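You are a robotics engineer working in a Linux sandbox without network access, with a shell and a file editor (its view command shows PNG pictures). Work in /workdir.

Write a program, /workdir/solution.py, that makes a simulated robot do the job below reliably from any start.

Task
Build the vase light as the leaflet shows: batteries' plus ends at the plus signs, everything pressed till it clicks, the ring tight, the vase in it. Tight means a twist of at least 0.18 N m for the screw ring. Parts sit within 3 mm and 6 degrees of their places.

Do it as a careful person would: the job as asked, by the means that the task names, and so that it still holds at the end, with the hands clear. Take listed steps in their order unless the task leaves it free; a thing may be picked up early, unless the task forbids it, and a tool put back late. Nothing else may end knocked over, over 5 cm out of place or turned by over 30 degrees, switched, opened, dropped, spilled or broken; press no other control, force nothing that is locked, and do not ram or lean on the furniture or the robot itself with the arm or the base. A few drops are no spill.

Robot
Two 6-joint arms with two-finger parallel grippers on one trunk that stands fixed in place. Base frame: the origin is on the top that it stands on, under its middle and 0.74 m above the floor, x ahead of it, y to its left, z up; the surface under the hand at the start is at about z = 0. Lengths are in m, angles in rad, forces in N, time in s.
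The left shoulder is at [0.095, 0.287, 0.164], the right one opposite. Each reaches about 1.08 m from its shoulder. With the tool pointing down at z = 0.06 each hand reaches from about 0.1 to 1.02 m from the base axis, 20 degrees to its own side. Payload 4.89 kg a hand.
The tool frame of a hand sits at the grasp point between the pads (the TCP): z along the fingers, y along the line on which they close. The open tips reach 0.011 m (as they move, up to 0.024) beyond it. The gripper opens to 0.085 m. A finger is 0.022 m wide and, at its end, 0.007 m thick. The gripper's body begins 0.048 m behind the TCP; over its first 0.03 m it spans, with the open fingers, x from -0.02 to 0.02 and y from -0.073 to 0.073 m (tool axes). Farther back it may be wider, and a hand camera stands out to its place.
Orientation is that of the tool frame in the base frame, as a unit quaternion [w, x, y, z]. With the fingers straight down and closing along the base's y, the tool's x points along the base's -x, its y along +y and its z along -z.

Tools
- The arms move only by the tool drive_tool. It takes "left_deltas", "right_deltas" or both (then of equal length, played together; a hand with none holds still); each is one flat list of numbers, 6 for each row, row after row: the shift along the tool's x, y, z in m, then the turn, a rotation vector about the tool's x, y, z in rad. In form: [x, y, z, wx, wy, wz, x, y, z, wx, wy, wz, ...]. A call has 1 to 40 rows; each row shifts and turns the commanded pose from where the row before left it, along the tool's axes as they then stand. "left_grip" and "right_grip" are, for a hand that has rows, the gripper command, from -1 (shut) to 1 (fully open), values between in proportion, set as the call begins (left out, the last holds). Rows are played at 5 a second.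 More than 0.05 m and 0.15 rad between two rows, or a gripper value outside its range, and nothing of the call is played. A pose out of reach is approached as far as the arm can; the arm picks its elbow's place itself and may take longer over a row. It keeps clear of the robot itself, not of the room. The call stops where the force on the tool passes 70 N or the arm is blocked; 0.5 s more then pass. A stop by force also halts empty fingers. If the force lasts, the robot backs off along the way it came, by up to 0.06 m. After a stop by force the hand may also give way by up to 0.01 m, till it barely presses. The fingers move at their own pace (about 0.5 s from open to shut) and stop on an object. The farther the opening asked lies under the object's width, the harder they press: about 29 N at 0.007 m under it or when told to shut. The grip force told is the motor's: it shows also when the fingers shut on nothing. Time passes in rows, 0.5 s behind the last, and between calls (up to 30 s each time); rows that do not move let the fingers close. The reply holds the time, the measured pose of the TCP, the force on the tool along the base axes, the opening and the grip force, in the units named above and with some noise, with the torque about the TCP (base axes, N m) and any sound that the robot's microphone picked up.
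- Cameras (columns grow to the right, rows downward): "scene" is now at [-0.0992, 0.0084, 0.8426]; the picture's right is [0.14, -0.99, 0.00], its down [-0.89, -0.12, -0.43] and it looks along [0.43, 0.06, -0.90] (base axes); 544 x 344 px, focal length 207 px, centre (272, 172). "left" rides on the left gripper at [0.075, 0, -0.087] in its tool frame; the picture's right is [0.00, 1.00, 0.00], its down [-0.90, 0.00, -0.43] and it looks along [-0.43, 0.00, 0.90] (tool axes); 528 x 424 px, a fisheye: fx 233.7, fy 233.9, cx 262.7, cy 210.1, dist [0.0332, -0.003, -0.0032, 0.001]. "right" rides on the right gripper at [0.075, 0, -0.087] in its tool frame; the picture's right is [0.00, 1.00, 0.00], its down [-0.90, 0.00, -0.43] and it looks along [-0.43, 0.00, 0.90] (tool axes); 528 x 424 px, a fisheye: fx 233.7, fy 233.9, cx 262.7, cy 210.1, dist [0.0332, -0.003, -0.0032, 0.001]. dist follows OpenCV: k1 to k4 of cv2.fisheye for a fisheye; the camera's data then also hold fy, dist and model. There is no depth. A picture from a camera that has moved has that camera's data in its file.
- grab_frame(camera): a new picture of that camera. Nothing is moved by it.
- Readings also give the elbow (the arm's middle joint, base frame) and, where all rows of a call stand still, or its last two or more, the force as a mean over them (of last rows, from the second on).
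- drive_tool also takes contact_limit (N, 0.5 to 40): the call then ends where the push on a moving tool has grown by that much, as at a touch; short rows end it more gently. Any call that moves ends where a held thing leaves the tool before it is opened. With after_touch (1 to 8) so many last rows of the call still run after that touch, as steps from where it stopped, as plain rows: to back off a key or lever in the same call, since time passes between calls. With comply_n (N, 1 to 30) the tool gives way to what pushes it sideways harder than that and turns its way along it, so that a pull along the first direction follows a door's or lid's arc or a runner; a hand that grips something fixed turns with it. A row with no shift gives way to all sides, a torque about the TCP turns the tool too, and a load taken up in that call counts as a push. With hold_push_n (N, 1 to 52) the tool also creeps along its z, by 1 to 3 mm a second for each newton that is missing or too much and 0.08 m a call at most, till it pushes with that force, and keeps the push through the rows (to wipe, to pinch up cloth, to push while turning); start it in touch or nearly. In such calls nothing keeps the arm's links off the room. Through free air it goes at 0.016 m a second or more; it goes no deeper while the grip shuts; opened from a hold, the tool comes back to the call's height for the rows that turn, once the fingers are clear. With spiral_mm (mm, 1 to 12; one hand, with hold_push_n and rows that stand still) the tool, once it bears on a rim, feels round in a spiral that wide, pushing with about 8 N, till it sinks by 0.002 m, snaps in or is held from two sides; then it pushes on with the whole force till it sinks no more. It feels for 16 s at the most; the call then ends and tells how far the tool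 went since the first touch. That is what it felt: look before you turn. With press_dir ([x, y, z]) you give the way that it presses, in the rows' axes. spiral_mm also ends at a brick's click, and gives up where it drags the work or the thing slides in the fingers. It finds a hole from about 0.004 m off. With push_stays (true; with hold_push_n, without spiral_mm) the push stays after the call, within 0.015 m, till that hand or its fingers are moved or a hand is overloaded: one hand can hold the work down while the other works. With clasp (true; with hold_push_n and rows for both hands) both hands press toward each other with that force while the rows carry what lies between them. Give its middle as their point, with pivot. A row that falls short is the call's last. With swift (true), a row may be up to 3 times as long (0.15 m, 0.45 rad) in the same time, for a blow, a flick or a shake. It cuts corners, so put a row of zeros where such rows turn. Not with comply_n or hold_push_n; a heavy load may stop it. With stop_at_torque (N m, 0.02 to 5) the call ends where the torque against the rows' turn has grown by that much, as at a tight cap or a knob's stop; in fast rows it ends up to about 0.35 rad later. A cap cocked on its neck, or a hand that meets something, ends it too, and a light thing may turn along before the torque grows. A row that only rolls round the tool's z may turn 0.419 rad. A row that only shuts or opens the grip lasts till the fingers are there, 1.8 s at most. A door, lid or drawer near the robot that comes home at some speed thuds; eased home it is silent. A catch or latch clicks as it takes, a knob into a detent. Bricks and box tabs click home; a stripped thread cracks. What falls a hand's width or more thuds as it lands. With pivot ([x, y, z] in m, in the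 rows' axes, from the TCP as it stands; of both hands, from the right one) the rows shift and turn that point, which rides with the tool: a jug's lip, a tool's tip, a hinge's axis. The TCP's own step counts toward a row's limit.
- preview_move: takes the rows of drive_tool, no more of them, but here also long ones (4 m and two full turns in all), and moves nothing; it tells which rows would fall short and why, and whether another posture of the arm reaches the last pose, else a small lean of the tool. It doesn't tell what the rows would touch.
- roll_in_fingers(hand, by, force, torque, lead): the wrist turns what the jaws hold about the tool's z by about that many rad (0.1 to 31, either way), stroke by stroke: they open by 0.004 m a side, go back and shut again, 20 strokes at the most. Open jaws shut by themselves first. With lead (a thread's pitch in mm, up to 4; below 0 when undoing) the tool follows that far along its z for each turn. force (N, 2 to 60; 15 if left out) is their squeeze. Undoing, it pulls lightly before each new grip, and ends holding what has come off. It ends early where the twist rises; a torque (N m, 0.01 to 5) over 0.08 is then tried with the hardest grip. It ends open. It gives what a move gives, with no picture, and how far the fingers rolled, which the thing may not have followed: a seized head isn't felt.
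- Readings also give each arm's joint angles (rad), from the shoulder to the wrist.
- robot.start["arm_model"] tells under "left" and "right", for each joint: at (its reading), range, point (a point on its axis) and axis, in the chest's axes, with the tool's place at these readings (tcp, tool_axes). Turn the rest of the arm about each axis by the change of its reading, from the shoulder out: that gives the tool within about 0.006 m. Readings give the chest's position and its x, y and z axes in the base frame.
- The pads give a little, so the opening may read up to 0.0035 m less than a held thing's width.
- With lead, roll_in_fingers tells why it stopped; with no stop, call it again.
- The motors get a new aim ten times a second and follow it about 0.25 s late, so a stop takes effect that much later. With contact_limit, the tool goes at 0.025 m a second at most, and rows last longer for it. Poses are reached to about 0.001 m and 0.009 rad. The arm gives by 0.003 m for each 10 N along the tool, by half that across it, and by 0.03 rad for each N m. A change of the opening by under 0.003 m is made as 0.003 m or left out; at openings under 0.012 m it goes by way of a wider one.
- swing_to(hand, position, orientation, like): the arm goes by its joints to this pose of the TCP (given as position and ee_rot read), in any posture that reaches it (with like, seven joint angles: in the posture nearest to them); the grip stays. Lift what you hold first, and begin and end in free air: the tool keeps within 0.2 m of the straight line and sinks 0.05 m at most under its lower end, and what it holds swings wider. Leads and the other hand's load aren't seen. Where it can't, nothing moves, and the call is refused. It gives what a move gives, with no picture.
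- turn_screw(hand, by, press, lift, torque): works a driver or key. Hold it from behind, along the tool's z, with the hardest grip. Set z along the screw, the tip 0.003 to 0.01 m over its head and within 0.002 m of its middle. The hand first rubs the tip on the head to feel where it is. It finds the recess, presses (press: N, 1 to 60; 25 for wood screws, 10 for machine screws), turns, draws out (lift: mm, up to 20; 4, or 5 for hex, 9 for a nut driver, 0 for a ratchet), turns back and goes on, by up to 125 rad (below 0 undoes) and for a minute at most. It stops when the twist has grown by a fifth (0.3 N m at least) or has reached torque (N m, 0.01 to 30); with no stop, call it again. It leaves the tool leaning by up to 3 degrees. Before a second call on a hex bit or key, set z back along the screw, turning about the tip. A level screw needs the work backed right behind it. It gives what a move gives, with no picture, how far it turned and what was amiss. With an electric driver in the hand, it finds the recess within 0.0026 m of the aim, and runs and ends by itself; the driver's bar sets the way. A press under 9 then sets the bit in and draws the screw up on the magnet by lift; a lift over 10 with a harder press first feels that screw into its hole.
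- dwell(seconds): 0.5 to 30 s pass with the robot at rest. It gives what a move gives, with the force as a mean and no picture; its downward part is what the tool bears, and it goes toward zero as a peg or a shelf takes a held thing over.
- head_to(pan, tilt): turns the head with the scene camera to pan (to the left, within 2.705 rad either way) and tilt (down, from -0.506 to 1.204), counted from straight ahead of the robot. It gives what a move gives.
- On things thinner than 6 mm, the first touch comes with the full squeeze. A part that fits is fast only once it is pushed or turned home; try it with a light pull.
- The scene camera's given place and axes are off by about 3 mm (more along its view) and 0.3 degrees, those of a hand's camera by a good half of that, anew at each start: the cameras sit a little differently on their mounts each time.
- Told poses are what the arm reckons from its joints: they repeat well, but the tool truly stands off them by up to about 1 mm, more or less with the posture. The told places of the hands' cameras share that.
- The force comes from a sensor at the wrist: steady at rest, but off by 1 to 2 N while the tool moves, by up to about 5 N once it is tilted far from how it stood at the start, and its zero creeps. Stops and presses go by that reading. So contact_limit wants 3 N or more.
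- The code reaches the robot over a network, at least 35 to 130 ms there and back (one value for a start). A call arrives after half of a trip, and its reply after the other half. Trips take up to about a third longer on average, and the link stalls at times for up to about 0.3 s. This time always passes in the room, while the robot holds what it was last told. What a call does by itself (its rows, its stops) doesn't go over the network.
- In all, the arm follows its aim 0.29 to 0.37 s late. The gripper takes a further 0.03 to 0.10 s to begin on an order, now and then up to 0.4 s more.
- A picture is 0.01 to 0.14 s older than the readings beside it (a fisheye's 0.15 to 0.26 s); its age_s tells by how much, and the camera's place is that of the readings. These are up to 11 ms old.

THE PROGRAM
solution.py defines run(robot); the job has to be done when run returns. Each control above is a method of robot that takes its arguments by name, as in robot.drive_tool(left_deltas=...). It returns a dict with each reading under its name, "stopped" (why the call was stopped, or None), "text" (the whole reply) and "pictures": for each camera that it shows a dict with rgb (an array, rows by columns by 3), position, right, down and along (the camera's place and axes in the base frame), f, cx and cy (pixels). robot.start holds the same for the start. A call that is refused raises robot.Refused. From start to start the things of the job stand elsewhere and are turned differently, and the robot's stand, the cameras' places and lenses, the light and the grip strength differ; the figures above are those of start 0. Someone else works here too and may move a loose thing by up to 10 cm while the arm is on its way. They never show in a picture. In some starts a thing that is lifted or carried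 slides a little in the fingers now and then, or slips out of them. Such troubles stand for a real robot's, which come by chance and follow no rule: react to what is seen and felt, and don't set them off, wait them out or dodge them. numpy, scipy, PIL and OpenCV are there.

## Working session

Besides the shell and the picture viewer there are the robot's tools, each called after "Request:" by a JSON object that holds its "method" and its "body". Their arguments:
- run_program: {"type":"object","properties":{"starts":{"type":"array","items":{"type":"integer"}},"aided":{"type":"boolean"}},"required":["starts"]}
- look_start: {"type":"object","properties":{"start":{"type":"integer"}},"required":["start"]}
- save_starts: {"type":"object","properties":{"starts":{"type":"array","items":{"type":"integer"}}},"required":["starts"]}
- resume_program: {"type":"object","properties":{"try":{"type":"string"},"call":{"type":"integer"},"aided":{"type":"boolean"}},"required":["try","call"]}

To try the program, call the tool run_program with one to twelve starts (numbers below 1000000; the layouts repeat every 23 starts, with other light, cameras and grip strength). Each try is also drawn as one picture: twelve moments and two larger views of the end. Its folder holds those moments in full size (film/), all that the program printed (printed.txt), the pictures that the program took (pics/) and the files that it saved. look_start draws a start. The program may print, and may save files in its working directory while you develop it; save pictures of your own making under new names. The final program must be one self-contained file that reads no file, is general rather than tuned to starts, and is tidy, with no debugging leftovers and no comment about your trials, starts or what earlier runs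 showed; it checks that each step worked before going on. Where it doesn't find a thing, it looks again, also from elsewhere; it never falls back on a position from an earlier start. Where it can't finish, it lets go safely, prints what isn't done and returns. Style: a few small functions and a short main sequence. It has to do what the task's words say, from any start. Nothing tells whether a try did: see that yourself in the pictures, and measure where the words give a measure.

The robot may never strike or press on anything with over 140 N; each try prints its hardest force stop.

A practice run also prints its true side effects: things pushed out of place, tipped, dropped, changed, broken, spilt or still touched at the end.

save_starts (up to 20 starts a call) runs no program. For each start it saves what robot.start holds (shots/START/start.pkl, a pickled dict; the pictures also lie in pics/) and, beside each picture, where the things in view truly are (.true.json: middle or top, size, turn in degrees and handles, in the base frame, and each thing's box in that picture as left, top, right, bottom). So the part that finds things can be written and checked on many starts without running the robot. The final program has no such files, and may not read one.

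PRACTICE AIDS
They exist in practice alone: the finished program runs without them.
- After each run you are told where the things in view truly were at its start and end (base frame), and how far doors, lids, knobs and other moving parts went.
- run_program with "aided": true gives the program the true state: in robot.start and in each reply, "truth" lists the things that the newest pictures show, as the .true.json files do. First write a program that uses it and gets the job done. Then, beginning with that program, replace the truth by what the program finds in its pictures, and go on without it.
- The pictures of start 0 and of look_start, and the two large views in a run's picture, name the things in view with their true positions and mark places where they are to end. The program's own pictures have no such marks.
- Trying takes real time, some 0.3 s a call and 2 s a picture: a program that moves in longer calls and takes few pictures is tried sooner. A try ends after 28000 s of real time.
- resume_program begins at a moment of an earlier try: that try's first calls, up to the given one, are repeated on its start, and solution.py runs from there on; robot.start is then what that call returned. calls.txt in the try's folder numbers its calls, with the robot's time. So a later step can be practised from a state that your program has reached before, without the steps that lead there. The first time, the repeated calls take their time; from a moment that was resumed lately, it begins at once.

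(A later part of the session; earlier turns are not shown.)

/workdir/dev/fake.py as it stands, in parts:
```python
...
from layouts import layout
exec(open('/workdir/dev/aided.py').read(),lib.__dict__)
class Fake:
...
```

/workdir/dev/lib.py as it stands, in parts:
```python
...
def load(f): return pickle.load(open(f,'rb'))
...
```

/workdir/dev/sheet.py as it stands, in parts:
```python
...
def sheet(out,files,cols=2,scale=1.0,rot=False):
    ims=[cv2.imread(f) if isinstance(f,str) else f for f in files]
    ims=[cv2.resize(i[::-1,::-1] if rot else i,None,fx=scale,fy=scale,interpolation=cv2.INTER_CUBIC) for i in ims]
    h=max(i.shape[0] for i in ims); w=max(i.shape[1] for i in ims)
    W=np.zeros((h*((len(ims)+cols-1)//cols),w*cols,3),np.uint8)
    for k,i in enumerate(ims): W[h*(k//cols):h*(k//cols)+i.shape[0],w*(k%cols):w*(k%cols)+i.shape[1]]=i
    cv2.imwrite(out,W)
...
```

Request:
{"method": "run_program", "body": {"starts": [3,5,8], "aided": true}}

```text
start 3: the program ran to its end; ended at 281 s after 176 calls; force stops 0; side effects: vl ring is still touched; picture: runs/012_start3/film.png
truly, at the start (base frame, m): walnut plinth middle [0.5, 0.378, 0.021], turned 144.0 degrees; diffuser cap middle [0.405, 0.142, 0.008], turned 142.0 degrees; orange bud vase middle [0.213, 0.16, 0.058], turned 147.0 degrees; battery middle [0.581, 0.548, 0.015], turned -116.0 degrees; battery middle [0.562, 0.508, 0.015], turned -116.0 degrees; battery cover middle [0.32, 0.469, 0.01], turned 126.0 degrees; lamp puck middle [0.313, 0.256, 0.012], turned 126.0 degrees; screw ring middle [0.116, 0.076, 0.016], turned 75.0 degrees; dimmer knob middle [0.404, 0.559, 0.009], turned -18.0 degrees; leaflet middle [0.484, -0.04, 0.133], turned -146.0 degrees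; cell holder middle [0.572, 0.529, 0.006], turned -116.0 degrees
truly, at the end (base frame, m): walnut plinth middle [0.492, 0.381, 0.021], turned 142.0 degrees; diffuser cap middle [0.435, 0.41, 0.05], turned 166.0 degrees; orange bud vase middle [0.213, 0.16, 0.058], turned 147.0 degrees; battery cover middle [0.525, 0.339, 0.037], turned 141.0 degrees; screw ring middle [0.435, 0.41, 0.199], turned -23.0 degrees; dimmer knob middle [0.404, 0.559, 0.009], turned -18.0 degrees; cell holder middle [0.572, 0.529, 0.006], turned -116.0 degrees; leaflet middle [0.484, -0.04, 0.133], turned -146.0 degrees; corner post middle [-0.057, -0.106, 0.054], turned -135.0 degrees; corner post middle [-0.092, -0.141, 0.054], turned -135.0 degrees
ft plinth ['bring_over_seat', 'seat', '_run_code']
      in hand screw ring [-0.9  0.  18.7] tilt 6 size [0.056, 0.056, 0.032] [0.075, 0.115]
#159 t258 l move<settle<seat n3 [0.4351, 0.4095, 0.0866] F [0.1, 0.1, -0.4] w 0.0541 40.0
#160 t260 l move<settle<seat n3 [0.435, 0.4095, 0.0867] F [0.0, 0.5, -0.2] w 0.0541 39.3
#161 t261 l move<settle<seat n3 [0.4358, 0.41, 0.0865] F [-0.1, 0.0, -0.7] w 0.0541 39.9
#162 t264 l feel<seat<_run_code n13 [0.4369, 0.4099, 0.0768] F [0.0, 0.3, 1.0] w 0.0541 39.2 stopped in row 9 (left hand): the force on the tool changed by as much as was asked; the commanded pose now lies on the row's line, as far along as th
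screw ring touch [-1.4  0.6  8.7]
#163 t266 l move<seat<_run_code n6 [0.4353, 0.4096, 0.2181] F [-0.1, -0.1, -1.6] w 0.0541 39.9
screw ring: the screw ring does not go in
#164 t267 l _run_code<_run_module_as_main n1 [0.4353, 0.4096, 0.2181] F [0.2, -0.3, -1.7] w 0.0541 40.0
#165 t268 r _run_code<_run_module_as_main n1 [0.2173, -0.1495, 0.3612] F [0.4, 0.8, 0.4] w 0.0739 0.0
#166 t269 r _run_code<_run_module_as_main n1 [0.2173, -0.1495, 0.3611] F [0.4, 0.7, 0.3] w 0.0739 0.2
#167 t270 l travel<bring_over_seat<seat n3 [0.4353, 0.4096, 0.2181] F [0.2, -0.2, -1.6] w 0.0541 39.8
#168 pic left plinth ['bring_over_seat', 'seat', '_run_code']
      in hand screw ring [-0.2  0.6 19.1] tilt 7 size [0.056, 0.056, 0.032] [0.18, 0.219]
#169 t272 l move<bring_over_seat<seat n5 [0.4351, 0.4098, 0.113] F [0.7, 0.2, -0.6] w 0.0541 40.5
#170 pic left plinth ['bring_over_seat', 'seat', '_run_code']
      in hand screw ring [ 0.   0.7 19. ] tilt 7 size [0.056, 0.056, 0.032] [0.074, 0.114]
#171 t274 l move<settle<seat n3 [0.4356, 0.4096, 0.0866] F [0.2, -0.3, -0.8] w 0.0541 39.6
#172 t276 l feel<seat<_run_code n13 [0.436, 0.4096, 0.0782] F [3.3, -0.8, 0.0] w 0.0541 39.7 stopped in row 8 (left hand): the force on the tool changed by as much as was asked; the commanded pose now lies on the row's line, as far along as th
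screw ring touch [-0.6  0.1 10.1]
#173 t278 l move<seat<_run_code n6 [0.435, 0.4101, 0.2176] F [0.4, 0.2, -1.2] w 0.0541 39.4
screw ring: the screw ring does not go in
#174 t279 l _run_code<_run_module_as_main n1 [0.435, 0.4101, 0.2176] F [0.3, 0.1, -1.1] w 0.0541 39.9
#175 t280 r _run_code<_run_module_as_main n1 [0.2173, -0.1495, 0.3611] F [0.5, 0.7, 0.2] w 0.0739 0.0
#176 t281 r _run_code<_run_module_as_main n1 [0.2173, -0.1495, 0.3611] F [0.1, 0.8, 0.2] w 0.0739 0.2
Not done: the screw ring is not in its place
cpu 3.3

start 5: the program ran to its end; ended at 117 s after 73 calls; force stops 0; side effects: vl cell0 is still touched; picture: runs/012_start5/film.png
truly, at the start (base frame, m): walnut plinth middle [0.325, 0.311, 0.021], turned -51.0 degrees; diffuser cap middle [0.316, 0.124, 0.008], turned 101.0 degrees; orange bud vase middle [0.207, -0.108, 0.058], turned 54.0 degrees; battery middle [0.429, 0.559, 0.015], turned -110.0 degrees; battery middle [0.414, 0.517, 0.015], turned -110.0 degrees; battery cover middle [0.242, 0.606, 0.01], turned -4.0 degrees; screw ring middle [0.128, 0.014, 0.016], turned -178.0 degrees; dimmer knob middle [0.277, 0.493, 0.009], turned -161.0 degrees; leaflet middle [0.612, 0.182, 0.133], turned -77.0 degrees; cell holder middle [0.422, 0.539, 0.006], turned -110.0 degrees
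truly, at the end (base frame, m): walnut plinth middle [0.325, 0.311, 0.021], turned -51.0 degrees; diffuser cap middle [0.316, 0.124, 0.008], turned 101.0 degrees; orange bud vase middle [0.207, -0.108, 0.058], turned 54.0 degrees; battery middle [0.291, 0.371, 0.184], turned -51.0 degrees; battery middle [0.414, 0.517, 0.015], turned -110.0 degrees; battery cover middle [0.242, 0.606, 0.01], turned -4.0 degrees; lamp puck middle [0.114, 0.215, 0.012], turned 172.0 degrees; screw ring middle [0.128, 0.014, 0.016], turned -178.0 degrees; dimmer knob middle [0.277, 0.493, 0.009], turned -161.0 degrees; cell holder middle [0.422, 0.539, 0.006], turned -110.0 degrees; leaflet middle [0.612, 0.182, 0.133], turned -77.0 degrees; corner post middle [0.285, -0.265, 0.054], turned -90.0 degrees
073]
#54 t86 l move<settle<seat n3 [0.2904, 0.372, 0.0576] F [0.9, -0.1, -0.2] w 0.0141 39.6
#55 t87 l move<settle<seat n3 [0.2915, 0.3717, 0.0572] F [0.5, 0.2, 0.4] w 0.0141 40.1
#56 t88 l move<settle<seat n3 [0.2915, 0.3717, 0.0573] F [0.7, 0.2, 0.5] w 0.0141 40.1
#57 t92 l feel<seat<_run_code n13 [0.2914, 0.3713, 0.0448] F [-0.4, -0.4, 4.4] w 0.0141 40.3
first battery touch [-0.2 -0.5  4.9]
#58 t95 l feel<seat<_run_code n15 [0.2914, 0.3713, 0.0448] F [0.0, -0.2, 4.6] w 0.0141 40.0
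first battery pressed [-0.2 -0.5  4.9] False
#59 t98 l move<seat<_run_code n7 [0.2909, 0.3718, 0.2155] F [0.4, -0.2, 0.0] w 0.0141 40.2
first battery: the left hand did not arrive (out of reach)
#60 t99 l _run_code<_run_module_as_main n1 [0.2909, 0.3718, 0.2156] F [0.4, 0.0, -0.1] w 0.0141 40.1
#61 t100 r _run_code<_run_module_as_main n1 [0.3573, 0.0239, 0.3596] F [0.3, -0.3, -0.2] w 0.0276 0.2
#62 t100 r _run_code<_run_module_as_main n1 [0.3573, 0.0239, 0.3596] F [0.3, -0.2, -0.2] w 0.0276 0.1
#63 t102 l travel<bring_over_seat<seat n3 [0.2912, 0.3719, 0.1903] F [0.5, 0.0, 0.1] w 0.0141 39.8
#64 pic left plinth ['bring_over_seat', 'seat', '_run_code']
      in hand battery [ 0.6  0.4 20.3] tilt 17 size [0.014, 0.05, 0.014] [0.161, 0.179]
#65 t104 l move<bring_over_seat<seat n5 [0.2906, 0.3715, 0.085] F [0.7, 0.0, -0.2] w 0.0141 39.5
#66 pic left plinth ['bring_over_seat', 'seat', '_run_code']
      in hand battery [ 0.5 -0.1 21. ] tilt 17 size [0.014, 0.05, 0.014] [0.055, 0.073]
#67 t105 l move<settle<seat n3 [0.291, 0.3716, 0.0581] F [0.1, 0.1, 0.2] w 0.0141 39.9
#68 t108 l feel<seat<_run_code n13 [0.2913, 0.3716, 0.0441] F [0.1, -0.1, 0.4] w 0.0141 39.5 stopped in row 11 (left hand): the force on the tool changed by as much as was asked; the commanded pose now lies on the row's line, as far along as t
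first battery touch [-0.3 -0.2  4.2]
#69 t112 l feel<seat<_run_code n14 [0.2913, 0.3716, 0.0441] F [-0.8, -0.3, 3.5] w 0.0141 39.9
first battery pressed [-0.3 -0.2  4.2] False
#70 t114 l move<seat<_run_code n7 [0.2906, 0.371, 0.2051] F [0.7, 0.0, 0.0] w 0.0141 39.6
first battery: the left hand did not arrive (out of reach)
#71 t115 l _run_code<_run_module_as_main n1 [0.2906, 0.371, 0.2051] F [0.6, 0.0, -0.2] w 0.0141 39.9
#72 t116 r _run_code<_run_module_as_main n1 [0.3573, 0.0239, 0.3596] F [0.7, -0.3, -0.1] w 0.0276 0.2
#73 t117 r _run_code<_run_module_as_main n1 [0.3573, 0.0239, 0.3596] F [0.3, -0.3, -0.3] w 0.0276 0.0
Not done: the first battery is not in its place
cpu 1.3

start 8: the program ran to its end; ended at 336 s after 213 calls; force stops 0; side effects: none; picture: runs/012_start8/film.png
truly, at the start (base frame, m): walnut plinth middle [0.192, -0.048, 0.021], turned 95.0 degrees; diffuser cap middle [0.298, -0.245, 0.008], turned -106.0 degrees; orange bud vase middle [0.3, -0.402, 0.058], turned -179.0 degrees; battery middle [0.336, 0.256, 0.015], turned -93.0 degrees; battery middle [0.334, 0.212, 0.015], turned -93.0 degrees; battery cover middle [0.221, 0.172, 0.01], turned -110.0 degrees; lamp puck middle [0.126, -0.232, 0.012], turned -93.0 degrees; screw ring middle [0.05, -0.172, 0.016], turned -112.0 degrees; dimmer knob middle [0.265, 0.34, 0.009], turned 165.0 degrees; leaflet middle [0.624, -0.115, 0.133], turned -98.0 degrees; cell holder middle [0.335, 0.235, 0.006], turned -93.0 degrees; corner post middle [0.285, -0.615, 0.054], turned -90.0 degrees; corner post middle [0.285, -0.665, 0.054], turned -90.0 degrees; lantern roof middle [0.41, -0.72, 0.028], turned -90.0 degrees
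truly, at the end (base frame, m): walnut plinth middle [0.192, -0.047, 0.021], turned 95.0 degrees; diffuser cap middle [0.174, 0.013, 0.05], turned -99.0 degrees; orange bud vase middle [0.175, 0.013, 0.118], turned -85.0 degrees; battery cover middle [0.185, -0.1, 0.037], turned -85.0 degrees; screw ring middle [0.174, 0.013, 0.052], turned 101.0 degrees; dimmer knob middle [0.227, -0.032, 0.039], turned 110.0 degrees; cell holder middle [0.335, 0.235, 0.006], turned -93.0 degrees
 right plinth ['seat', '_run_code', '_run_module_as_main']
      moved dimmer knob ([0.226, -0.032, 0.083], 110.0, 0) -> ([0.227, -0.032, 0.039], 110.0, 0)
#192 t306 r move<seat<_run_code n5 [0.2272, -0.0325, 0.2036] F [-0.4, -0.3, -0.9] w 0.0332 0.0
#193 t309 r travel<take<fetch n14 [0.2986, -0.4026, 0.259] F [0.2, -0.3, -0.3] w 0.06 0.0
#194 pic right vase ['take', 'fetch', '_run_code']
#195 t311 r move<take<fetch n5 [0.2981, -0.4027, 0.1537] F [-0.2, -0.5, -0.1] w 0.06 0.0
#196 pic right vase ['take', 'fetch', '_run_code']
#197 t312 r move<settle<take n3 [0.2984, -0.4027, 0.1388] F [-0.5, -0.1, -0.4] w 0.06 0.1
#198 t314 r move<settle<take n3 [0.3003, -0.4016, 0.1389] F [0.0, -0.1, -0.3] w 0.06 0.2
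#199 t315 r move<settle<take n3 [0.2994, -0.4029, 0.1388] F [-0.1, 0.2, -0.5] w 0.06 0.1
#200 t317 r feel<take<fetch n8 [0.2998, -0.4026, 0.109] F [0.0, -0.1, -0.6] w 0.06 0.2
#201 t319 r take<fetch<_run_code n1 [0.3, -0.4026, 0.1093] F [-0.6, 0.0, 2.8] w 0.0352 22.1
#202 t321 r move<lift<fetch n6 [0.3003, -0.4022, 0.2586] F [0.0, -0.6, -1.2] w 0.0352 21.9
#203 t324 r travel<bring_over_seat<seat n15 [0.1743, 0.0129, 0.3183] F [0.0, -0.6, -1.3] w 0.0352 22.3
#204 pic right plinth ['bring_over_seat', 'seat', '_run_code']
      in hand orange bud vase [-0.1  0.1 51.3] tilt 0 size [0.056, 0.056, 0.115] [0.209, 0.325]
#205 t326 r move<bring_over_seat<seat n5 [0.1747, 0.0132, 0.214] F [0.0, -0.4, -0.4] w 0.0352 21.9
#206 pic right plinth ['bring_over_seat', 'seat', '_run_code']
      in hand orange bud vase [ 0.1  0.7 51. ] tilt 0 size [0.056, 0.056, 0.115] [0.105, 0.22]
#207 t328 r move<settle<seat n3 [0.1745, 0.0133, 0.1868] F [-0.6, -0.4, -0.9] w 0.0352 21.7
#208 t329 r move<settle<seat n3 [0.1757, 0.0133, 0.1871] F [-0.3, -0.7, -1.3] w 0.0352 21.9
#209 t332 r feel<seat<_run_code n12 [0.1755, 0.0132, 0.1692] F [0.0, -0.4, 0.3] w 0.0352 22.3 stopped in row 11 (right hand): the force on the tool changed by as much as was asked; the commanded pose now lies on the row's line, as far along as 
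vase touch [-0.4 -0.  -0.1]
#210 t333 r release<seat<_run_code n1 [0.1755, 0.0132, 0.1691] F [-0.5, -0.5, 0.0] w 0.0464 0.0
#211 t334 r move<release<seat n4 [0.1754, 0.0133, 0.214] F [0.1, -0.2, -0.7] w 0.0464 0.3
#212 pic right plinth ['seat', '_run_code', '_run_module_as_main']
      moved orange bud vase ([0.174, 0.013, 0.163], -85.0, 0) -> ([0.175, 0.013, 0.118], -85.0, 0)
#213 t336 r move<seat<_run_code n5 [0.1751, 0.0129, 0.3191] F [-0.2, -0.8, -0.9] w 0.0464 0.1
cpu 4.6
```

```bash
cd /workdir; ls runs
```

```text
002_start1
004_start0
005_start0
007_start0
008_start0
009_start0
010_start0
011_start0
012_start3
012_start5
012_start8
```

```bash
cd /workdir; sed 's/<*_run_code//; s/<*_run_module_as_main//' runs/012_start3/printed.txt | cut -c1-170 | grep -v "settle\| pic " | head -150; ls -la --time-style=full-iso runs/012_start*/film.png
```

```text
#1 t2 l move n5 [0.438, 0.5403, 0.3956] F [0.3, 0.1, 0.0] w 0.0851 0.0
#2 t4 r move n5 [0.4686, 0.0725, 0.3697] F [0.1, 0.2, -0.4] w 0.0851 0.0
#4 t6 l travel<look_at<survey n9 [0.6363, 0.4034, 0.3002] F [0.5, 0.3, 0.4] w 0.0851 0.2
#6 t12 l stand_aside<travel<look_at n24 [0.0628, 0.9962, 0.231] F [0.6, 0.0, 0.4] w 0.0851 0.1
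#7 t15 r travel<look_at<survey n9 [0.2713, 0.1578, 0.3591] F [0.2, 0.4, 0.1] w 0.0851 0.0
#9 t21 l travel<calibrate<fetch n24 [0.5161, 0.3411, 0.1798] F [0.2, 0.2, 0.1] w 0.0851 0.0
#11 t24 l travel<calibrate<fetch n13 [0.5397, 0.3841, 0.2503] F [0.1, -1.2, 0.0] w 0.0851 0.1
#13 t28 l travel<calibrate<fetch n15 [0.4937, 0.4174, 0.1602] F [0.7, -0.4, 0.0] w 0.0851 0.1
#15 t31 r stand_aside<travel<take n8 [0.4587, 0.0151, 0.3663] F [-0.3, 1.2, 0.3] w 0.0851 0.0
#16 t34 l travel<take<fetch n10 [0.5809, 0.5476, 0.1859] F [0.2, -0.6, 0.1] w 0.0285 0.2
#18 t36 l move<take<fetch n5 [0.5808, 0.5478, 0.0806] F [0.0, -0.1, 0.1] w 0.0285 0.2
#23 t43 l feel<take<fetch n8 [0.5808, 0.5484, 0.036] F [0.0, -0.3, -0.1] w 0.0285 0.2
#24 t44 l take<fetch n1 [0.5808, 0.5485, 0.0361] F [0.4, 0.4, 0.7] w 0.0141 39.6
#25 t46 l move<lift<fetch n6 [0.5807, 0.5478, 0.1858] F [0.0, -0.1, -0.6] w 0.0141 39.7
#26 t50 l travel<bring_over_seat<seat n16 [0.5482, 0.3285, 0.1904] F [0.2, -0.1, 0.0] w 0.0141 39.9
      in hand battery [ 1.3 -0.7 20.4] tilt 11 size [0.014, 0.05, 0.014] [0.162, 0.178]
#28 t52 l move<bring_over_seat<seat n5 [0.5482, 0.3277, 0.0854] F [0.3, -0.1, 0.4] w 0.0141 40.0
      in hand battery [ 1.3  0.6 20.4] tilt 11 size [0.014, 0.05, 0.014] [0.057, 0.074]
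#33 t59 l feel<seat n13 [0.5483, 0.3283, 0.0433] F [0.8, -0.8, -0.6] w 0.0141 40.0 stopped in row 11 (left hand): the force on the tool changed by as much as was asked; t
first battery touch [-0.2 -0.1  3.2]
#34 t62 l feel<seat n13 [0.5484, 0.3281, 0.0388] F [-0.4, -0.6, 2.1] w 0.0141 39.9 heard: snap stopped in row 13 (left hand): the force on the tool changed by as much as 
first battery pressed [-0.3  0.1 -1.3] True
#35 t64 l release<seat n1 [0.5479, 0.3284, 0.0387] F [0.2, -0.2, 1.0] w 0.0195 0.0
#36 t65 l move<release<seat n4 [0.548, 0.3284, 0.0834] F [0.2, 0.3, -0.4] w 0.0195 0.1
#38 t67 l move<seat n5 [0.548, 0.3286, 0.1885] F [0.0, 0.1, -0.1] w 0.0195 0.0
#39 t71 l travel<take<fetch n16 [0.5618, 0.5079, 0.1854] F [-0.1, -0.5, 0.5] w 0.0275 0.0
#41 t73 l move<take<fetch n5 [0.5619, 0.5076, 0.0809] F [0.1, -0.6, 0.7] w 0.0275 0.0
#45 t79 l feel<take<fetch n8 [0.5621, 0.5075, 0.0357] F [0.1, -0.4, 0.4] w 0.0275 0.0
#46 t80 l take<fetch n1 [0.5621, 0.5075, 0.0358] F [0.0, -0.3, 1.2] w 0.0141 40.1
#47 t82 l move<lift<fetch n6 [0.562, 0.508, 0.1859] F [0.1, -0.3, -0.1] w 0.0141 39.5
#48 t86 l travel<bring_over_seat<seat n16 [0.5214, 0.3458, 0.1892] F [0.6, 0.5, 0.3] w 0.0141 39.8
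      in hand battery [-0.5 -0.4 20.2] tilt 10 size [0.014, 0.05, 0.014] [0.161, 0.178]
#50 t88 l move<bring_over_seat<seat n5 [0.5212, 0.3458, 0.0844] F [0.2, -0.4, 0.6] w 0.0141 39.2
      in hand battery [ -0.5 -32.7  65.4] tilt 11 size [0.014, 0.05, 0.014] [0.011, 0.027]
      in hand battery [-0.   0.3 19.4] tilt 10 size [0.014, 0.05, 0.014] [0.056, 0.073]
#55 t95 l feel<seat n13 [0.5222, 0.3457, 0.043] F [1.3, -0.7, -1.6] w 0.0141 39.8 stopped in row 11 (left hand): the force on the tool changed by as much as was asked; th
second battery touch [0.1 0.8 3.2]
#56 t98 l feel<seat n13 [0.5225, 0.3458, 0.0388] F [0.0, -0.9, 1.7] w 0.0141 39.4 heard: snap stopped in row 13 (left hand): the force on the tool changed by as much as w
second battery pressed [ 0.4  0.9 -1. ] True
#57 t100 l release<seat n1 [0.5222, 0.3459, 0.0386] F [1.0, -1.3, 0.4] w 0.0195 0.1
#58 t101 l move<release<seat n4 [0.5215, 0.3457, 0.0832] F [0.2, -0.3, -0.2] w 0.0195 0.0
#60 t103 l move<seat n5 [0.5216, 0.3459, 0.1887] F [0.4, 0.3, -0.1] w 0.0195 0.0
#61 t106 l travel<take<fetch n12 [0.3197, 0.4686, 0.1814] F [0.6, -0.2, 0.6] w 0.0355 0.1
#63 t108 l move<take<fetch n5 [0.3197, 0.4684, 0.0767] F [-0.1, -0.6, 0.6] w 0.0355 0.0
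#68 t115 l feel<take<fetch n8 [0.3205, 0.4692, 0.0318] F [0.3, 0.4, 0.3] w 0.0355 0.0
#69 t116 l take<fetch n1 [0.3205, 0.4692, 0.0319] F [0.4, 0.3, 0.7] w 0.0141 40.1
#70 t118 l move<lift<fetch n6 [0.32, 0.4698, 0.1813] F [0.1, -0.5, -0.5] w 0.0141 40.0
#71 t121 l travel<bring_over_seat<seat n9 [0.5344, 0.3361, 0.208] F [-0.3, 0.1, -0.3] w 0.0141 39.8
      in hand battery cover [-0.2  0.2 23. ] tilt 0 size [0.086, 0.061, 0.019] [0.176, 0.195]
#73 t123 l move<bring_over_seat<seat n5 [0.5345, 0.3357, 0.1034] F [0.2, 0.3, 0.5] w 0.0141 39.3
      in hand battery cover [-0.6  0.1 22.4] tilt 0 size [0.086, 0.061, 0.019] [0.071, 0.09]
#76 t128 l feel<seat n13 [0.5347, 0.3366, 0.0604] F [0.7, 0.4, 1.6] w 0.0141 40.2 stopped in row 11 (left hand): the force on the tool changed by as much as was asked; th
battery cover touch [0.  0.1 1.5]
#77 t130 l feel<seat n12 [0.5348, 0.3369, 0.0592] F [0.7, -0.2, 1.6] w 0.0141 39.8 heard: snap stopped in row 11 (left hand): the force on the tool changed by as much as 
battery cover pressed [0.1 0.4 0.3] True
#78 t132 l release<seat n1 [0.5342, 0.336, 0.0592] F [-0.3, 0.1, 0.6] w 0.0256 0.1
#79 t133 l move<release<seat n4 [0.5342, 0.3361, 0.1038] F [-0.1, 0.3, -0.1] w 0.0256 0.1
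      moved battery cover ([0.534, 0.336, 0.081], 143.0, 0) -> ([0.534, 0.336, 0.037], 143.0, 0)
#81 t135 l move<seat n5 [0.5343, 0.3366, 0.2087] F [0.0, -0.3, -0.2] w 0.0256 0.1
#82 t138 l travel<take<fetch n8 [0.3125, 0.2562, 0.1868] F [0.6, -0.1, 0.5] w 0.0496 0.1
#84 t140 l move<take<fetch n5 [0.3122, 0.2558, 0.0816] F [-0.2, -0.4, 0.8] w 0.0496 0.1
#87 t144 l feel<take<fetch n8 [0.3128, 0.2559, 0.0368] F [0.2, 0.5, 0.2] w 0.0496 0.1
#88 t145 l take<fetch n1 [0.3128, 0.2558, 0.0369] F [0.0, 0.6, 0.6] w 0.032 39.4
#89 t147 l move<lift<fetch n6 [0.3131, 0.2557, 0.1869] F [-0.1, 0.2, -0.6] w 0.032 39.8
#90 t149 l travel<bring_over_seat<seat n7 [0.4436, 0.4043, 0.2166] F [-0.5, -0.1, -0.1] w 0.032 39.9
      in hand lamp puck [ 0.4  0.3 25.6] tilt 0 size [0.032, 0.032, 0.023] [0.179, 0.203]
#92 t151 l move<bring_over_seat<seat n5 [0.4433, 0.4041, 0.1116] F [0.1, 0.5, 0.8] w 0.032 40.0
      in hand lamp puck [-0.3  0.1 25.6] tilt 0 size [0.032, 0.032, 0.023] [0.075, 0.098]
#95 t155 l feel<seat n13 [0.4426, 0.4047, 0.0769] F [-1.5, 0.7, 0.6] w 0.032 40.3 stopped in row 6 (left hand): the force on the tool changed by as much as was asked; the
lamp puck touch [ 0.7  0.2 10. ]
#96 t159 l feel<seat n19 [0.4427, 0.4049, 0.0669] F [-1.2, 0.5, 1.1] w 0.032 39.8 heard: snap stopped in row 17 (left hand): the force on the tool changed by as much as w
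lamp puck pressed [0.6 0.4 0. ] True
#97 t160 l release<seat n1 [0.4435, 0.4042, 0.067] F [-0.2, -0.1, 0.4] w 0.0445 0.0
#98 t162 l move<release<seat n4 [0.4431, 0.404, 0.1117] F [0.1, -0.3, 0.3] w 0.0445 0.1
      moved lamp puck ([0.443, 0.404, 0.086], 159.0, 0) -> ([0.443, 0.404, 0.041], 159.0, 0)
#100 t164 l move<seat n5 [0.4429, 0.4041, 0.2166] F [0.5, 0.2, -0.4] w 0.0445 0.1
#101 t166 r stand_aside<travel<take n9 [0.2173, -0.1495, 0.3612] F [0.6, 0.7, 0.6] w 0.0851 0.1
#102 t170 l travel<take<fetch n15 [0.4048, 0.1418, 0.1761] F [-0.1, 0.3, 0.4] w 0.0582 0.1
#104 t172 l move<take<fetch n5 [0.4051, 0.142, 0.0711] F [-0.3, -0.2, 0.9] w 0.0582 0.1
#107 t176 l feel<take<fetch n8 [0.4052, 0.1419, 0.0259] F [0.1, 0.3, 0.2] w 0.0582 0.1
#108 t178 l take<fetch n1 [0.4052, 0.1419, 0.0259] F [-0.2, 0.3, 0.7] w 0.0406 39.4
#109 t180 l move<lift<fetch n6 [0.405, 0.1417, 0.1755] F [0.0, -0.1, -0.9] w 0.0406 39.9
#110 t183 l travel<bring_over_seat<seat n9 [0.4435, 0.405, 0.2173] F [0.0, 0.0, 0.0] w 0.0406 39.9
      in hand diffuser cap [-0.3  0.4 18.3] tilt 0 size [0.041, 0.041, 0.015] [0.191, 0.206]
#112 t185 l move<bring_over_seat<seat n5 [0.4434, 0.4042, 0.1129] F [-0.2, 0.4, 0.4] w 0.0406 39.6
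      in hand diffuser cap [-0.1  0.5 18.9] tilt 0 size [0.041, 0.041, 0.015] [0.087, 0.102]
#117 t192 l feel<seat n12 [0.4432, 0.405, 0.0682] F [0.0, -0.2, 1.0] w 0.0406 40.0 stopped in row 12 (left hand): the force on the tool changed by as much as was asked; t
diffuser cap touch [ 0.3 -0.1  0.3]
#118 t193 l release<seat n1 [0.4431, 0.405, 0.0681] F [0.0, -0.1, 1.0] w 0.0528 0.2
#119 t195 l move<release<seat n4 [0.443, 0.4047, 0.1131] F [0.0, 0.1, -0.6] w 0.0528 0.0
      moved diffuser cap ([0.443, 0.404, 0.094], -172.0, 0) -> ([0.442, 0.405, 0.05], -172.0, 0)
#121 t197 l move<seat n5 [0.4425, 0.4048, 0.2179] F [-0.3, 0.0, -0.9] w 0.0528 0.0
#122 t204 l travel<take<fetch n32 [0.116, 0.0767, 0.1778] F [0.5, 0.2, 0.2] w 0.0739 0.1
#124 t206 l move<take<fetch n5 [0.1156, 0.0766, 0.0736] F [0.1, 0.0, 0.2] w 0.0739 0.1
#128 t212 l feel<take<fetch n8 [0.1162, 0.0758, 0.0281] F [0.0, 0.2, 0.0] w 0.0739 0.0
#129 t213 l take<fetch n1 [0.1162, 0.0759, 0.0281] F [-0.3, 0.0, 0.2] w 0.0541 39.7
#130 t215 l move<lift<fetch n6 [0.1156, 0.076, 0.1787] F [-0.2, -0.2, -1.5] w 0.0541 39.9
#131 t224 l travel<bring_over_seat<seat n38 [0.443, 0.4047, 0.2178] F [-0.1, -0.1, -0.8] w 0.0541 39.5
      in hand screw ring [ 0.1  0.7 18.8] tilt 0 size [0.056, 0.056, 0.032] [0.183, 0.215]
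#133 t226 l move<bring_over_seat<seat n5 [0.4422, 0.4048, 0.1132] F [0.6, 0.0, -0.5] w 0.0541 39.8
      in hand screw ring [-0.1  0.9 18.2] tilt 0 size [0.056, 0.056, 0.032] [0.079, 0.111]
#138 t233 l feel<seat n13 [0.4435, 0.4051, 0.0744] F [-0.5, 0.1, 0.8] w 0.0541 39.6 stopped in row 9 (left hand): the force on the tool changed by as much as was asked; t
screw ring touch [-0.4  0.6  6.3]
#139 t235 l move<seat n6 [0.4428, 0.4051, 0.2182] F [-0.5, 0.5, -1.4] w 0.0541 40.1
screw ring: the screw ring does not go in
#140 t236 l  n1 [0.4428, 0.4051, 0.2181] F [-0.3, 0.8, -1.1] w 0.0541 39.1
#141 t237 r  n1 [0.2173, -0.1495, 0.3611] F [0.5, 0.9, 0.2] w 0.0739 0.1
#142 t238 r  n1 [0.2174, -0.1495, 0.3611] F [0.4, 1.0, 0.2] w 0.0739 0.1
#143 t240 l travel<bring_over_seat<seat n3 [0.4428, 0.4051, 0.2181] F [-0.1, 0.9, -1.3] w 0.0541 40.0
      moved walnut plinth ([0.5, 0.377, 0.021], 143.0, 0) -> ([0.492, 0.381, 0.021], 142.0, 0)
      moved diffuser cap ([0.442, 0.405, 0.05], -172.0, 0) -> ([0.436, 0.41, 0.05], 166.0, 0)
      moved battery cover ([0.534, 0.336, 0.037], 143.0, 0) -> ([0.525, 0.339, 0.037], 141.0, 0)
      moved lamp puck ([0.443, 0.404, 0.041], 159.0, 0) -> ([0.436, 0.41, 0.041], 157.0, 0)
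      in hand screw ring [-0.8  0.2 19.1] tilt 6 size [0.056, 0.056, 0.032] [0.18, 0.219]
#145 t242 l move<bring_over_seat<seat n5 [0.4349, 0.4096, 0.1131] F [0.1, -0.3, -0.4] w 0.0541 40.3
      in hand screw ring [-0.7  0.7 19.1] tilt 7 size [0.056, 0.056, 0.032] [0.075, 0.114]
#150 t248 l feel<seat n13 [0.4368, 0.41, 0.0776] F [1.8, -0.5, -0.3] w 0.0541 40.0 stopped in row 7 (left hand): the force on the tool changed by as much as was asked; th
screw ring touch [-1.2  0.7  9.5]
#151 t250 l move<seat n6 [0.4347, 0.4096, 0.219] F [0.2, -0.1, -1.5] w 0.0541 39.9
screw ring: the screw ring does not go in
#152 t251 l  n1 [0.4347, 0.4096, 0.2189] F [0.1, 0.2, -1.4] w 0.0541 39.4
#153 t252 r  n1 [0.2173, -0.1495, 0.3611] F [0.4, 0.9, 0.0] w 0.0739 0.1
#154 t253 r  n1 [0.2173, -0.1495, 0.3611] F [0.4, 0.8, 0.2] w 0.0739 0.2
#155 t255 l travel<bring_over_seat<seat n3 [0.4347, 0.4096, 0.2189] F [0.2, 0.0, -1.3] w 0.0541 39.7
      in hand screw ring [-0.5  0.7 18.9] tilt 7 size [0.056, 0.056, 0.032] [0.18, 0.22]
#157 t257 l move<bring_over_seat<seat n5 [0.4349, 0.4089, 0.1137] F [-0.1, 0.2, -0.2] w 0.0541 40.1
      in hand screw ring [-0.9  0.  18.7] tilt 6 size [0.056, 0.056, 0.032] [0.075, 0.115]
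#162 t264 l feel<seat n13 [0.4369, 0.4099, 0.0768] F [0.0, 0.3, 1.0] w 0.0541 39.2 stopped in row 9 (left hand): the force on the tool changed by as much as was asked; th
screw ring touch [-1.4  0.6  8.7]
#163 t266 l move<seat n6 [0.4353, 0.4096, 0.2181] F [-0.1, -0.1, -1.6] w 0.0541 39.9
screw ring: the screw ring does not go in
#164 t267 l  n1 [0.4353, 0.4096, 0.2181] F [0.2, -0.3, -1.7] w 0.0541 40.0
#165 t268 r  n1 [0.2173, -0.1495, 0.3612] F [0.4, 0.8, 0.4] w 0.0739 0.0
#166 t269 r  n1 [0.2173, -0.1495, 0.3611] F [0.4, 0.7, 0.3] w 0.0739 0.2
#167 t270 l travel<bring_over_seat<seat n3 [0.4353, 0.4096, 0.2181] F [0.2, -0.2, -1.6] w 0.0541 39.8
      in hand screw ring [-0.2  0.6 19.1] tilt 7 size [0.056, 0.056, 0.032] [0.18, 0.219]
#169 t272 l move<bring_over_seat<seat n5 [0.4351, 0.4098, 0.113] F [0.7, 0.2, -0.6] w 0.0541 40.5
      in hand screw ring [ 0.   0.7 19. ] tilt 7 size [0.056, 0.056, 0.032] [0.074, 0.114]
#172 t276 l feel<seat n13 [0.436, 0.4096, 0.0782] F [3.3, -0.8, 0.0] w 0.0541 39.7 stopped in row 8 (left hand): the force on the tool changed by as much as was asked; th
screw ring touch [-0.6  0.1 10.1]
#173 t278 l move<seat n6 [0.435, 0.4101, 0.2176] F [0.4, 0.2, -1.2] w 0.0541 39.4
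screw ring: the screw ring does not go in
#174 t279 l  n1 [0.435, 0.4101, 0.2176] F [0.3, 0.1, -1.1] w 0.0541 39.9
#175 t280 r  n1 [0.2173, -0.1495, 0.3611] F [0.5, 0.7, 0.2] w 0.0739 0.0
#176 t281 r  n1 [0.2173, -0.1495, 0.3611] F [0.1, 0.8, 0.2] w 0.0739 0.2
Not done: the screw ring is not in its place
cpu 3.3
-rw-r--r-- 1 agent agent 1469409 1970-01-01 00:00:00.000000000 +0000 runs/012_start3/film.png
-rw-r--r-- 1 agent agent 1680173 1970-01-01 00:00:00.000000000 +0000 runs/012_start5/film.png
-rw-r--r-- 1 agent agent 1490566 1970-01-01 00:00:00.000000000 +0000 runs/012_start8/film.png
```

```bash
cd /workdir; sed 's/<*_run_code//; s/<*_run_module_as_main//' runs/012_start5/printed.txt | cut -c1-170 | grep -v "settle\| pic " | sed -n 8,50p; grep -E "^ring|^tighten|touch|pressed|CLICK|screw_down|turn_to" runs/012_start8/printed.txt | cut -c1-200
```

```text
#14 t22 l travel<take<fetch n13 [0.4289, 0.5593, 0.186] F [0.2, -0.4, 0.0] w 0.0276 0.0
#16 t24 l move<take<fetch n5 [0.4286, 0.5593, 0.0814] F [0.3, 0.0, 0.3] w 0.0276 0.0
#21 t31 l feel<take<fetch n8 [0.429, 0.5596, 0.036] F [0.4, 0.0, 0.3] w 0.0276 0.0
#22 t32 l take<fetch n1 [0.429, 0.5596, 0.0359] F [0.3, -0.2, 0.2] w 0.0141 39.3
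#23 t34 l move<lift<fetch n6 [0.4288, 0.5594, 0.1863] F [0.3, -0.2, -0.3] w 0.0141 39.6
#24 t43 l travel<bring_over_seat<seat n40 [0.295, 0.3748, 0.1911] F [0.4, 0.1, 0.0] w 0.0141 39.7
#25 t44 l travel<bring_over_seat<seat n3 [0.2911, 0.3724, 0.1897] F [0.6, 0.0, 0.1] w 0.0141 39.5
      in hand battery [ 0.4  0.9 20.7] tilt 17 size [0.014, 0.05, 0.014] [0.16, 0.178]
#27 t46 l move<bring_over_seat<seat n5 [0.291, 0.372, 0.0845] F [0.7, -0.1, 0.3] w 0.0141 39.3
      in hand battery [-0.1  0.  20.5] tilt 17 size [0.014, 0.05, 0.014] [0.055, 0.073]
#32 t54 l feel<seat n13 [0.2911, 0.371, 0.0446] F [0.2, -0.1, 0.6] w 0.0141 39.6 stopped in row 11 (left hand): the force on the tool changed by as much as was asked; the
first battery touch [ 0.3 -0.5  4.7]
#33 t57 l feel<seat n14 [0.2911, 0.371, 0.0446] F [-1.0, -0.1, 3.6] w 0.0141 39.9
first battery pressed [ 0.3 -0.5  4.7] False
#34 t59 l move<seat n7 [0.2908, 0.3717, 0.2051] F [0.4, 0.1, -0.4] w 0.0141 39.8
first battery: the left hand did not arrive (out of reach)
#35 t60 l  n1 [0.2907, 0.3717, 0.2051] F [0.3, -0.2, -0.5] w 0.0141 39.9
#36 t62 r  n1 [0.3573, 0.0239, 0.3596] F [0.4, -0.4, 0.1] w 0.0276 0.1
#37 t63 r  n1 [0.3573, 0.0238, 0.3596] F [0.2, -0.7, -0.1] w 0.0276 0.0
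#38 t64 l travel<bring_over_seat<seat n3 [0.2908, 0.3717, 0.1896] F [0.7, 0.2, -0.1] w 0.0141 39.9
      in hand battery [ 0.3 -0.1 20.6] tilt 17 size [0.014, 0.05, 0.014] [0.16, 0.178]
#40 t66 l move<bring_over_seat<seat n5 [0.2911, 0.3719, 0.0847] F [0.4, -0.2, 0.0] w 0.0141 40.1
      in hand battery [ 0.7  0.5 20.7] tilt 17 size [0.014, 0.05, 0.014] [0.055, 0.073]
#44 t72 l feel<seat n13 [0.2916, 0.3715, 0.0444] F [0.5, -0.7, 0.3] w 0.0141 39.4 stopped in row 11 (left hand): the force on the tool changed by as much as was asked; th
first battery touch [-0.4 -0.5  4.5]
#45 t76 l feel<seat n14 [0.2916, 0.3715, 0.0444] F [-0.3, -0.5, 3.2] w 0.0141 40.2
first battery pressed [-0.4 -0.5  4.5] False
#46 t78 l move<seat n7 [0.2917, 0.3714, 0.2052] F [0.4, -0.4, -0.5] w 0.0141 39.9
first battery: the left hand did not arrive (out of reach)
#47 t79 l  n1 [0.2917, 0.3714, 0.2052] F [0.4, -0.2, -0.3] w 0.0141 39.4
#48 t80 r  n1 [0.3573, 0.0239, 0.3596] F [0.3, -0.5, -0.4] w 0.0276 0.0
#49 t81 r  n1 [0.3573, 0.0239, 0.3596] F [0.4, -0.5, -0.2] w 0.0276 0.0
#50 t82 l travel<bring_over_seat<seat n3 [0.2905, 0.3719, 0.1894] F [0.7, 0.1, 0.1] w 0.0141 39.5
      in hand battery [ 0.4  0.2 20.4] tilt 17 size [0.014, 0.05, 0.014] [0.16, 0.178]
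#52 t84 l move<bring_over_seat<seat n5 [0.2901, 0.3717, 0.0845] F [0.7, -0.1, 0.0] w 0.0141 40.1
      in hand battery [ 0.8  0.3 20.5] tilt 17 size [0.014, 0.05, 0.014] [0.055, 0.073]
#57 t92 l feel<seat n13 [0.2914, 0.3713, 0.0448] F [-0.4, -0.4, 4.4] w 0.0141 40.3
first battery touch [-0.2 -0.5  4.9]
#58 t95 l feel<seat n15 [0.2914, 0.3713, 0.0448] F [0.0, -0.2, 4.6] w 0.0141 40.0
first battery pressed [-0.2 -0.5  4.9] False
#59 t98 l move<seat n7 [0.2909, 0.3718, 0.2155] F [0.4, -0.2, 0.0] w 0.0141 40.2
first battery: the left hand did not arrive (out of reach)
#60 t99 l  n1 [0.2909, 0.3718, 0.2156] F [0.4, 0.0, -0.1] w 0.0141 40.1
first battery touch [ 0.  -0.8  4.1]
first battery pressed [-0.2 -0.7 -0.2] True
second battery touch [-0.2 -0.3  4.3]
second battery pressed [-0.1 -0.3 -3. ] True
battery cover touch [ 0.1 -0.4  1.4]
battery cover pressed [-0.2 -0.9 -0.1] True
lamp puck touch [-0.   0.1  8.1]
lamp puck pressed [ 0.6  0.1 -2.7] True
diffuser cap touch [0.4 0.1 0.1]
screw ring touch [ 0.1 -0.4  0.1]
#145 t223 l turn_to<screw_down<seat n19 [0.1747, 0.0125, 0.0667] F [-0.3, -0.3, 4.2] w 0.056 21.7
ring 5.699999999999958 5.699999999999958 [0.08 0.02 0.04] [-0.3 -0.3  4.2]
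#146 t224 l screw_down<seat<_run_code n1 [0.1747, 0.0126, 0.0667] F [-0.1, -0.7, 0.7] w 0.0684 0.0
#147 t228 l turn_to<screw_down<seat n15 [0.1749, 0.0126, 0.0664] F [0.0, -0.8, -0.1] w 0.0684 0.1
#148 t230 l screw_down<seat<_run_code n1 [0.1746, 0.0126, 0.0666] F [-0.4, -0.7, 0.4] w 0.056 21.3
#149 t235 l turn_to<screw_down<seat n19 [0.1746, 0.0125, 0.0645] F [-0.3, 0.1, 3.9] w 0.056 21.7
ring 11.3 5.600000000000021 [ 0.35 -0.05  0.04] [-0.3  0.1  3.9]
#150 t237 l screw_down<seat<_run_code n1 [0.1746, 0.0125, 0.0644] F [0.2, -0.3, -0.1] w 0.0684 0.0
#151 t241 l turn_to<screw_down<seat n15 [0.1747, 0.0125, 0.0648] F [0.2, 0.0, -0.5] w 0.0684 0.1
#152 t242 l screw_down<seat<_run_code n1 [0.1744, 0.0126, 0.0649] F [-0.2, -0.5, -0.8] w 0.0548 22.1
#153 t246 l turn_to<screw_down<seat n40 [0.1744, 0.0127, 0.0643] F [0.3, 0.1, 2.9] w 0.0544 21.1 stopped in row 18 (left hand): the torque grew by the amount asked; the commanded pose is now the measu
ring 12.612761085067422 1.3127610850674012 [ 0.31  0.29 -0.08] [0.3 0.1 2.9]
#154 t248 l screw_down<seat<_run_code n3 [0.1744, 0.0128, 0.0642] F [-2.1, 3.0, 14.5] w 0.0544 21.1
#155 t249 l screw_down<seat<_run_code n3 [0.1742, 0.0127, 0.063] F [-1.1, 0.8, 8.5] w 0.054 20.4
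tighten -0.05 [ 0.07 -0.03  0.09] [-1.1  0.8  8.5]
#156 t250 l screw_down<seat<_run_code n3 [0.1742, 0.0127, 0.063] F [-1.7, 2.1, 9.9] w 0.054 21.1
tighten -0.05 [ 0.   -0.08  0.12] [-1.7  2.1  9.9]
#157 t252 l screw_down<seat<_run_code n3 [0.1742, 0.0127, 0.0629] F [-1.4, 1.4, 9.6] w 0.054 21.0
tighten -0.05 [0.22 0.12 0.23] [-1.4  1.4  9.6]
#158 t253 l screw_down<seat<_run_code n3 [0.1742, 0.0126, 0.0629] F [-1.6, 2.4, 11.5] w 0.054 21.0
tighten -0.05 [0.17 0.13 0.35] [-1.6  2.4 11.5]
#159 t254 l screw_down<seat<_run_code n1 [0.1741, 0.0131, 0.0628] F [1.3, -0.3, 0.0] w 0.054 21.1
dimmer knob touch [-0.3 -0.2  1.4]
dimmer knob pressed [ 0.  -0.2 -2.7] True
vase touch [-0.4 -0.  -0.1]
```

```bash
cd /workdir; cat > dev/show.py <<'E'
import sys,pickle,cv2,numpy as np
sys.path.insert(0,'/workdir/dev'); from sheet import sheet
# show.py out cols scale crop(x0,y0,x1,y1|-) files...
ims=[]
for f in sys.argv[5:]:
    d=pickle.load(open(f,'rb')); im=(255*(d['pic']['rgb']/255.)**.75).astype(np.uint8)[:,:,::-1]
    if sys.argv[4]!='-': a=list(map(int,sys.argv[4].split(','))); im=im[a[1]:a[3],a[0]:a[2]]
    im=cv2.resize(im,None,fx=float(sys.argv[3]),fy=float(sys.argv[3]),interpolation=cv2.INTER_CUBIC)
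    cv2.putText(im,f.split('start')[-1][:-4]+' '+str(d.get('part')),(3,14),0,.45,(0,255,255)); ims.append(im)
sheet(sys.argv[1],ims,int(sys.argv[2]))
E
ls runs/012_start3/*.pkl | tr '\n' ' ' | sed 's/runs.012_start3.//g'; python3 dev/show.py pics/a.png 3 2 110,30,420,320 runs/012_start5/p0{10,12,28}.pkl runs/012_start3/p0{10,29,37}.pkl runs/012_start3/p{120,134,146}.pkl
```

```text
p003.pkl p005.pkl p008.pkl p010.pkl p012.pkl p014.pkl p017.pkl p019.pkl p027.pkl p029.pkl p037.pkl p040.pkl p042.pkl p049.pkl p051.pkl p059.pkl p062.pkl p064.pkl p072.pkl p074.pkl p080.pkl p083.pkl p085.pkl p091.pkl p093.pkl p099.pkl p103.pkl p105.pkl p111.pkl p113.pkl p120.pkl p123.pkl p125.pkl p132.pkl p134.pkl p144.pkl p146.pkl p156.pkl p158.pkl p168.pkl p170.pkl Traceback (most recent call last):
  File "/workdir/dev/show.py", line 6, in <module>
    d=pickle.load(open(f,'rb')); im=(255*(d['pic']['rgb']/255.)**.75).astype(np.uint8)[:,:,::-1]
                  ~~~~^^^^^^^^
FileNotFoundError: [Errno 2] No such file or directory: 'runs/012_start5/p010.pkl'
```

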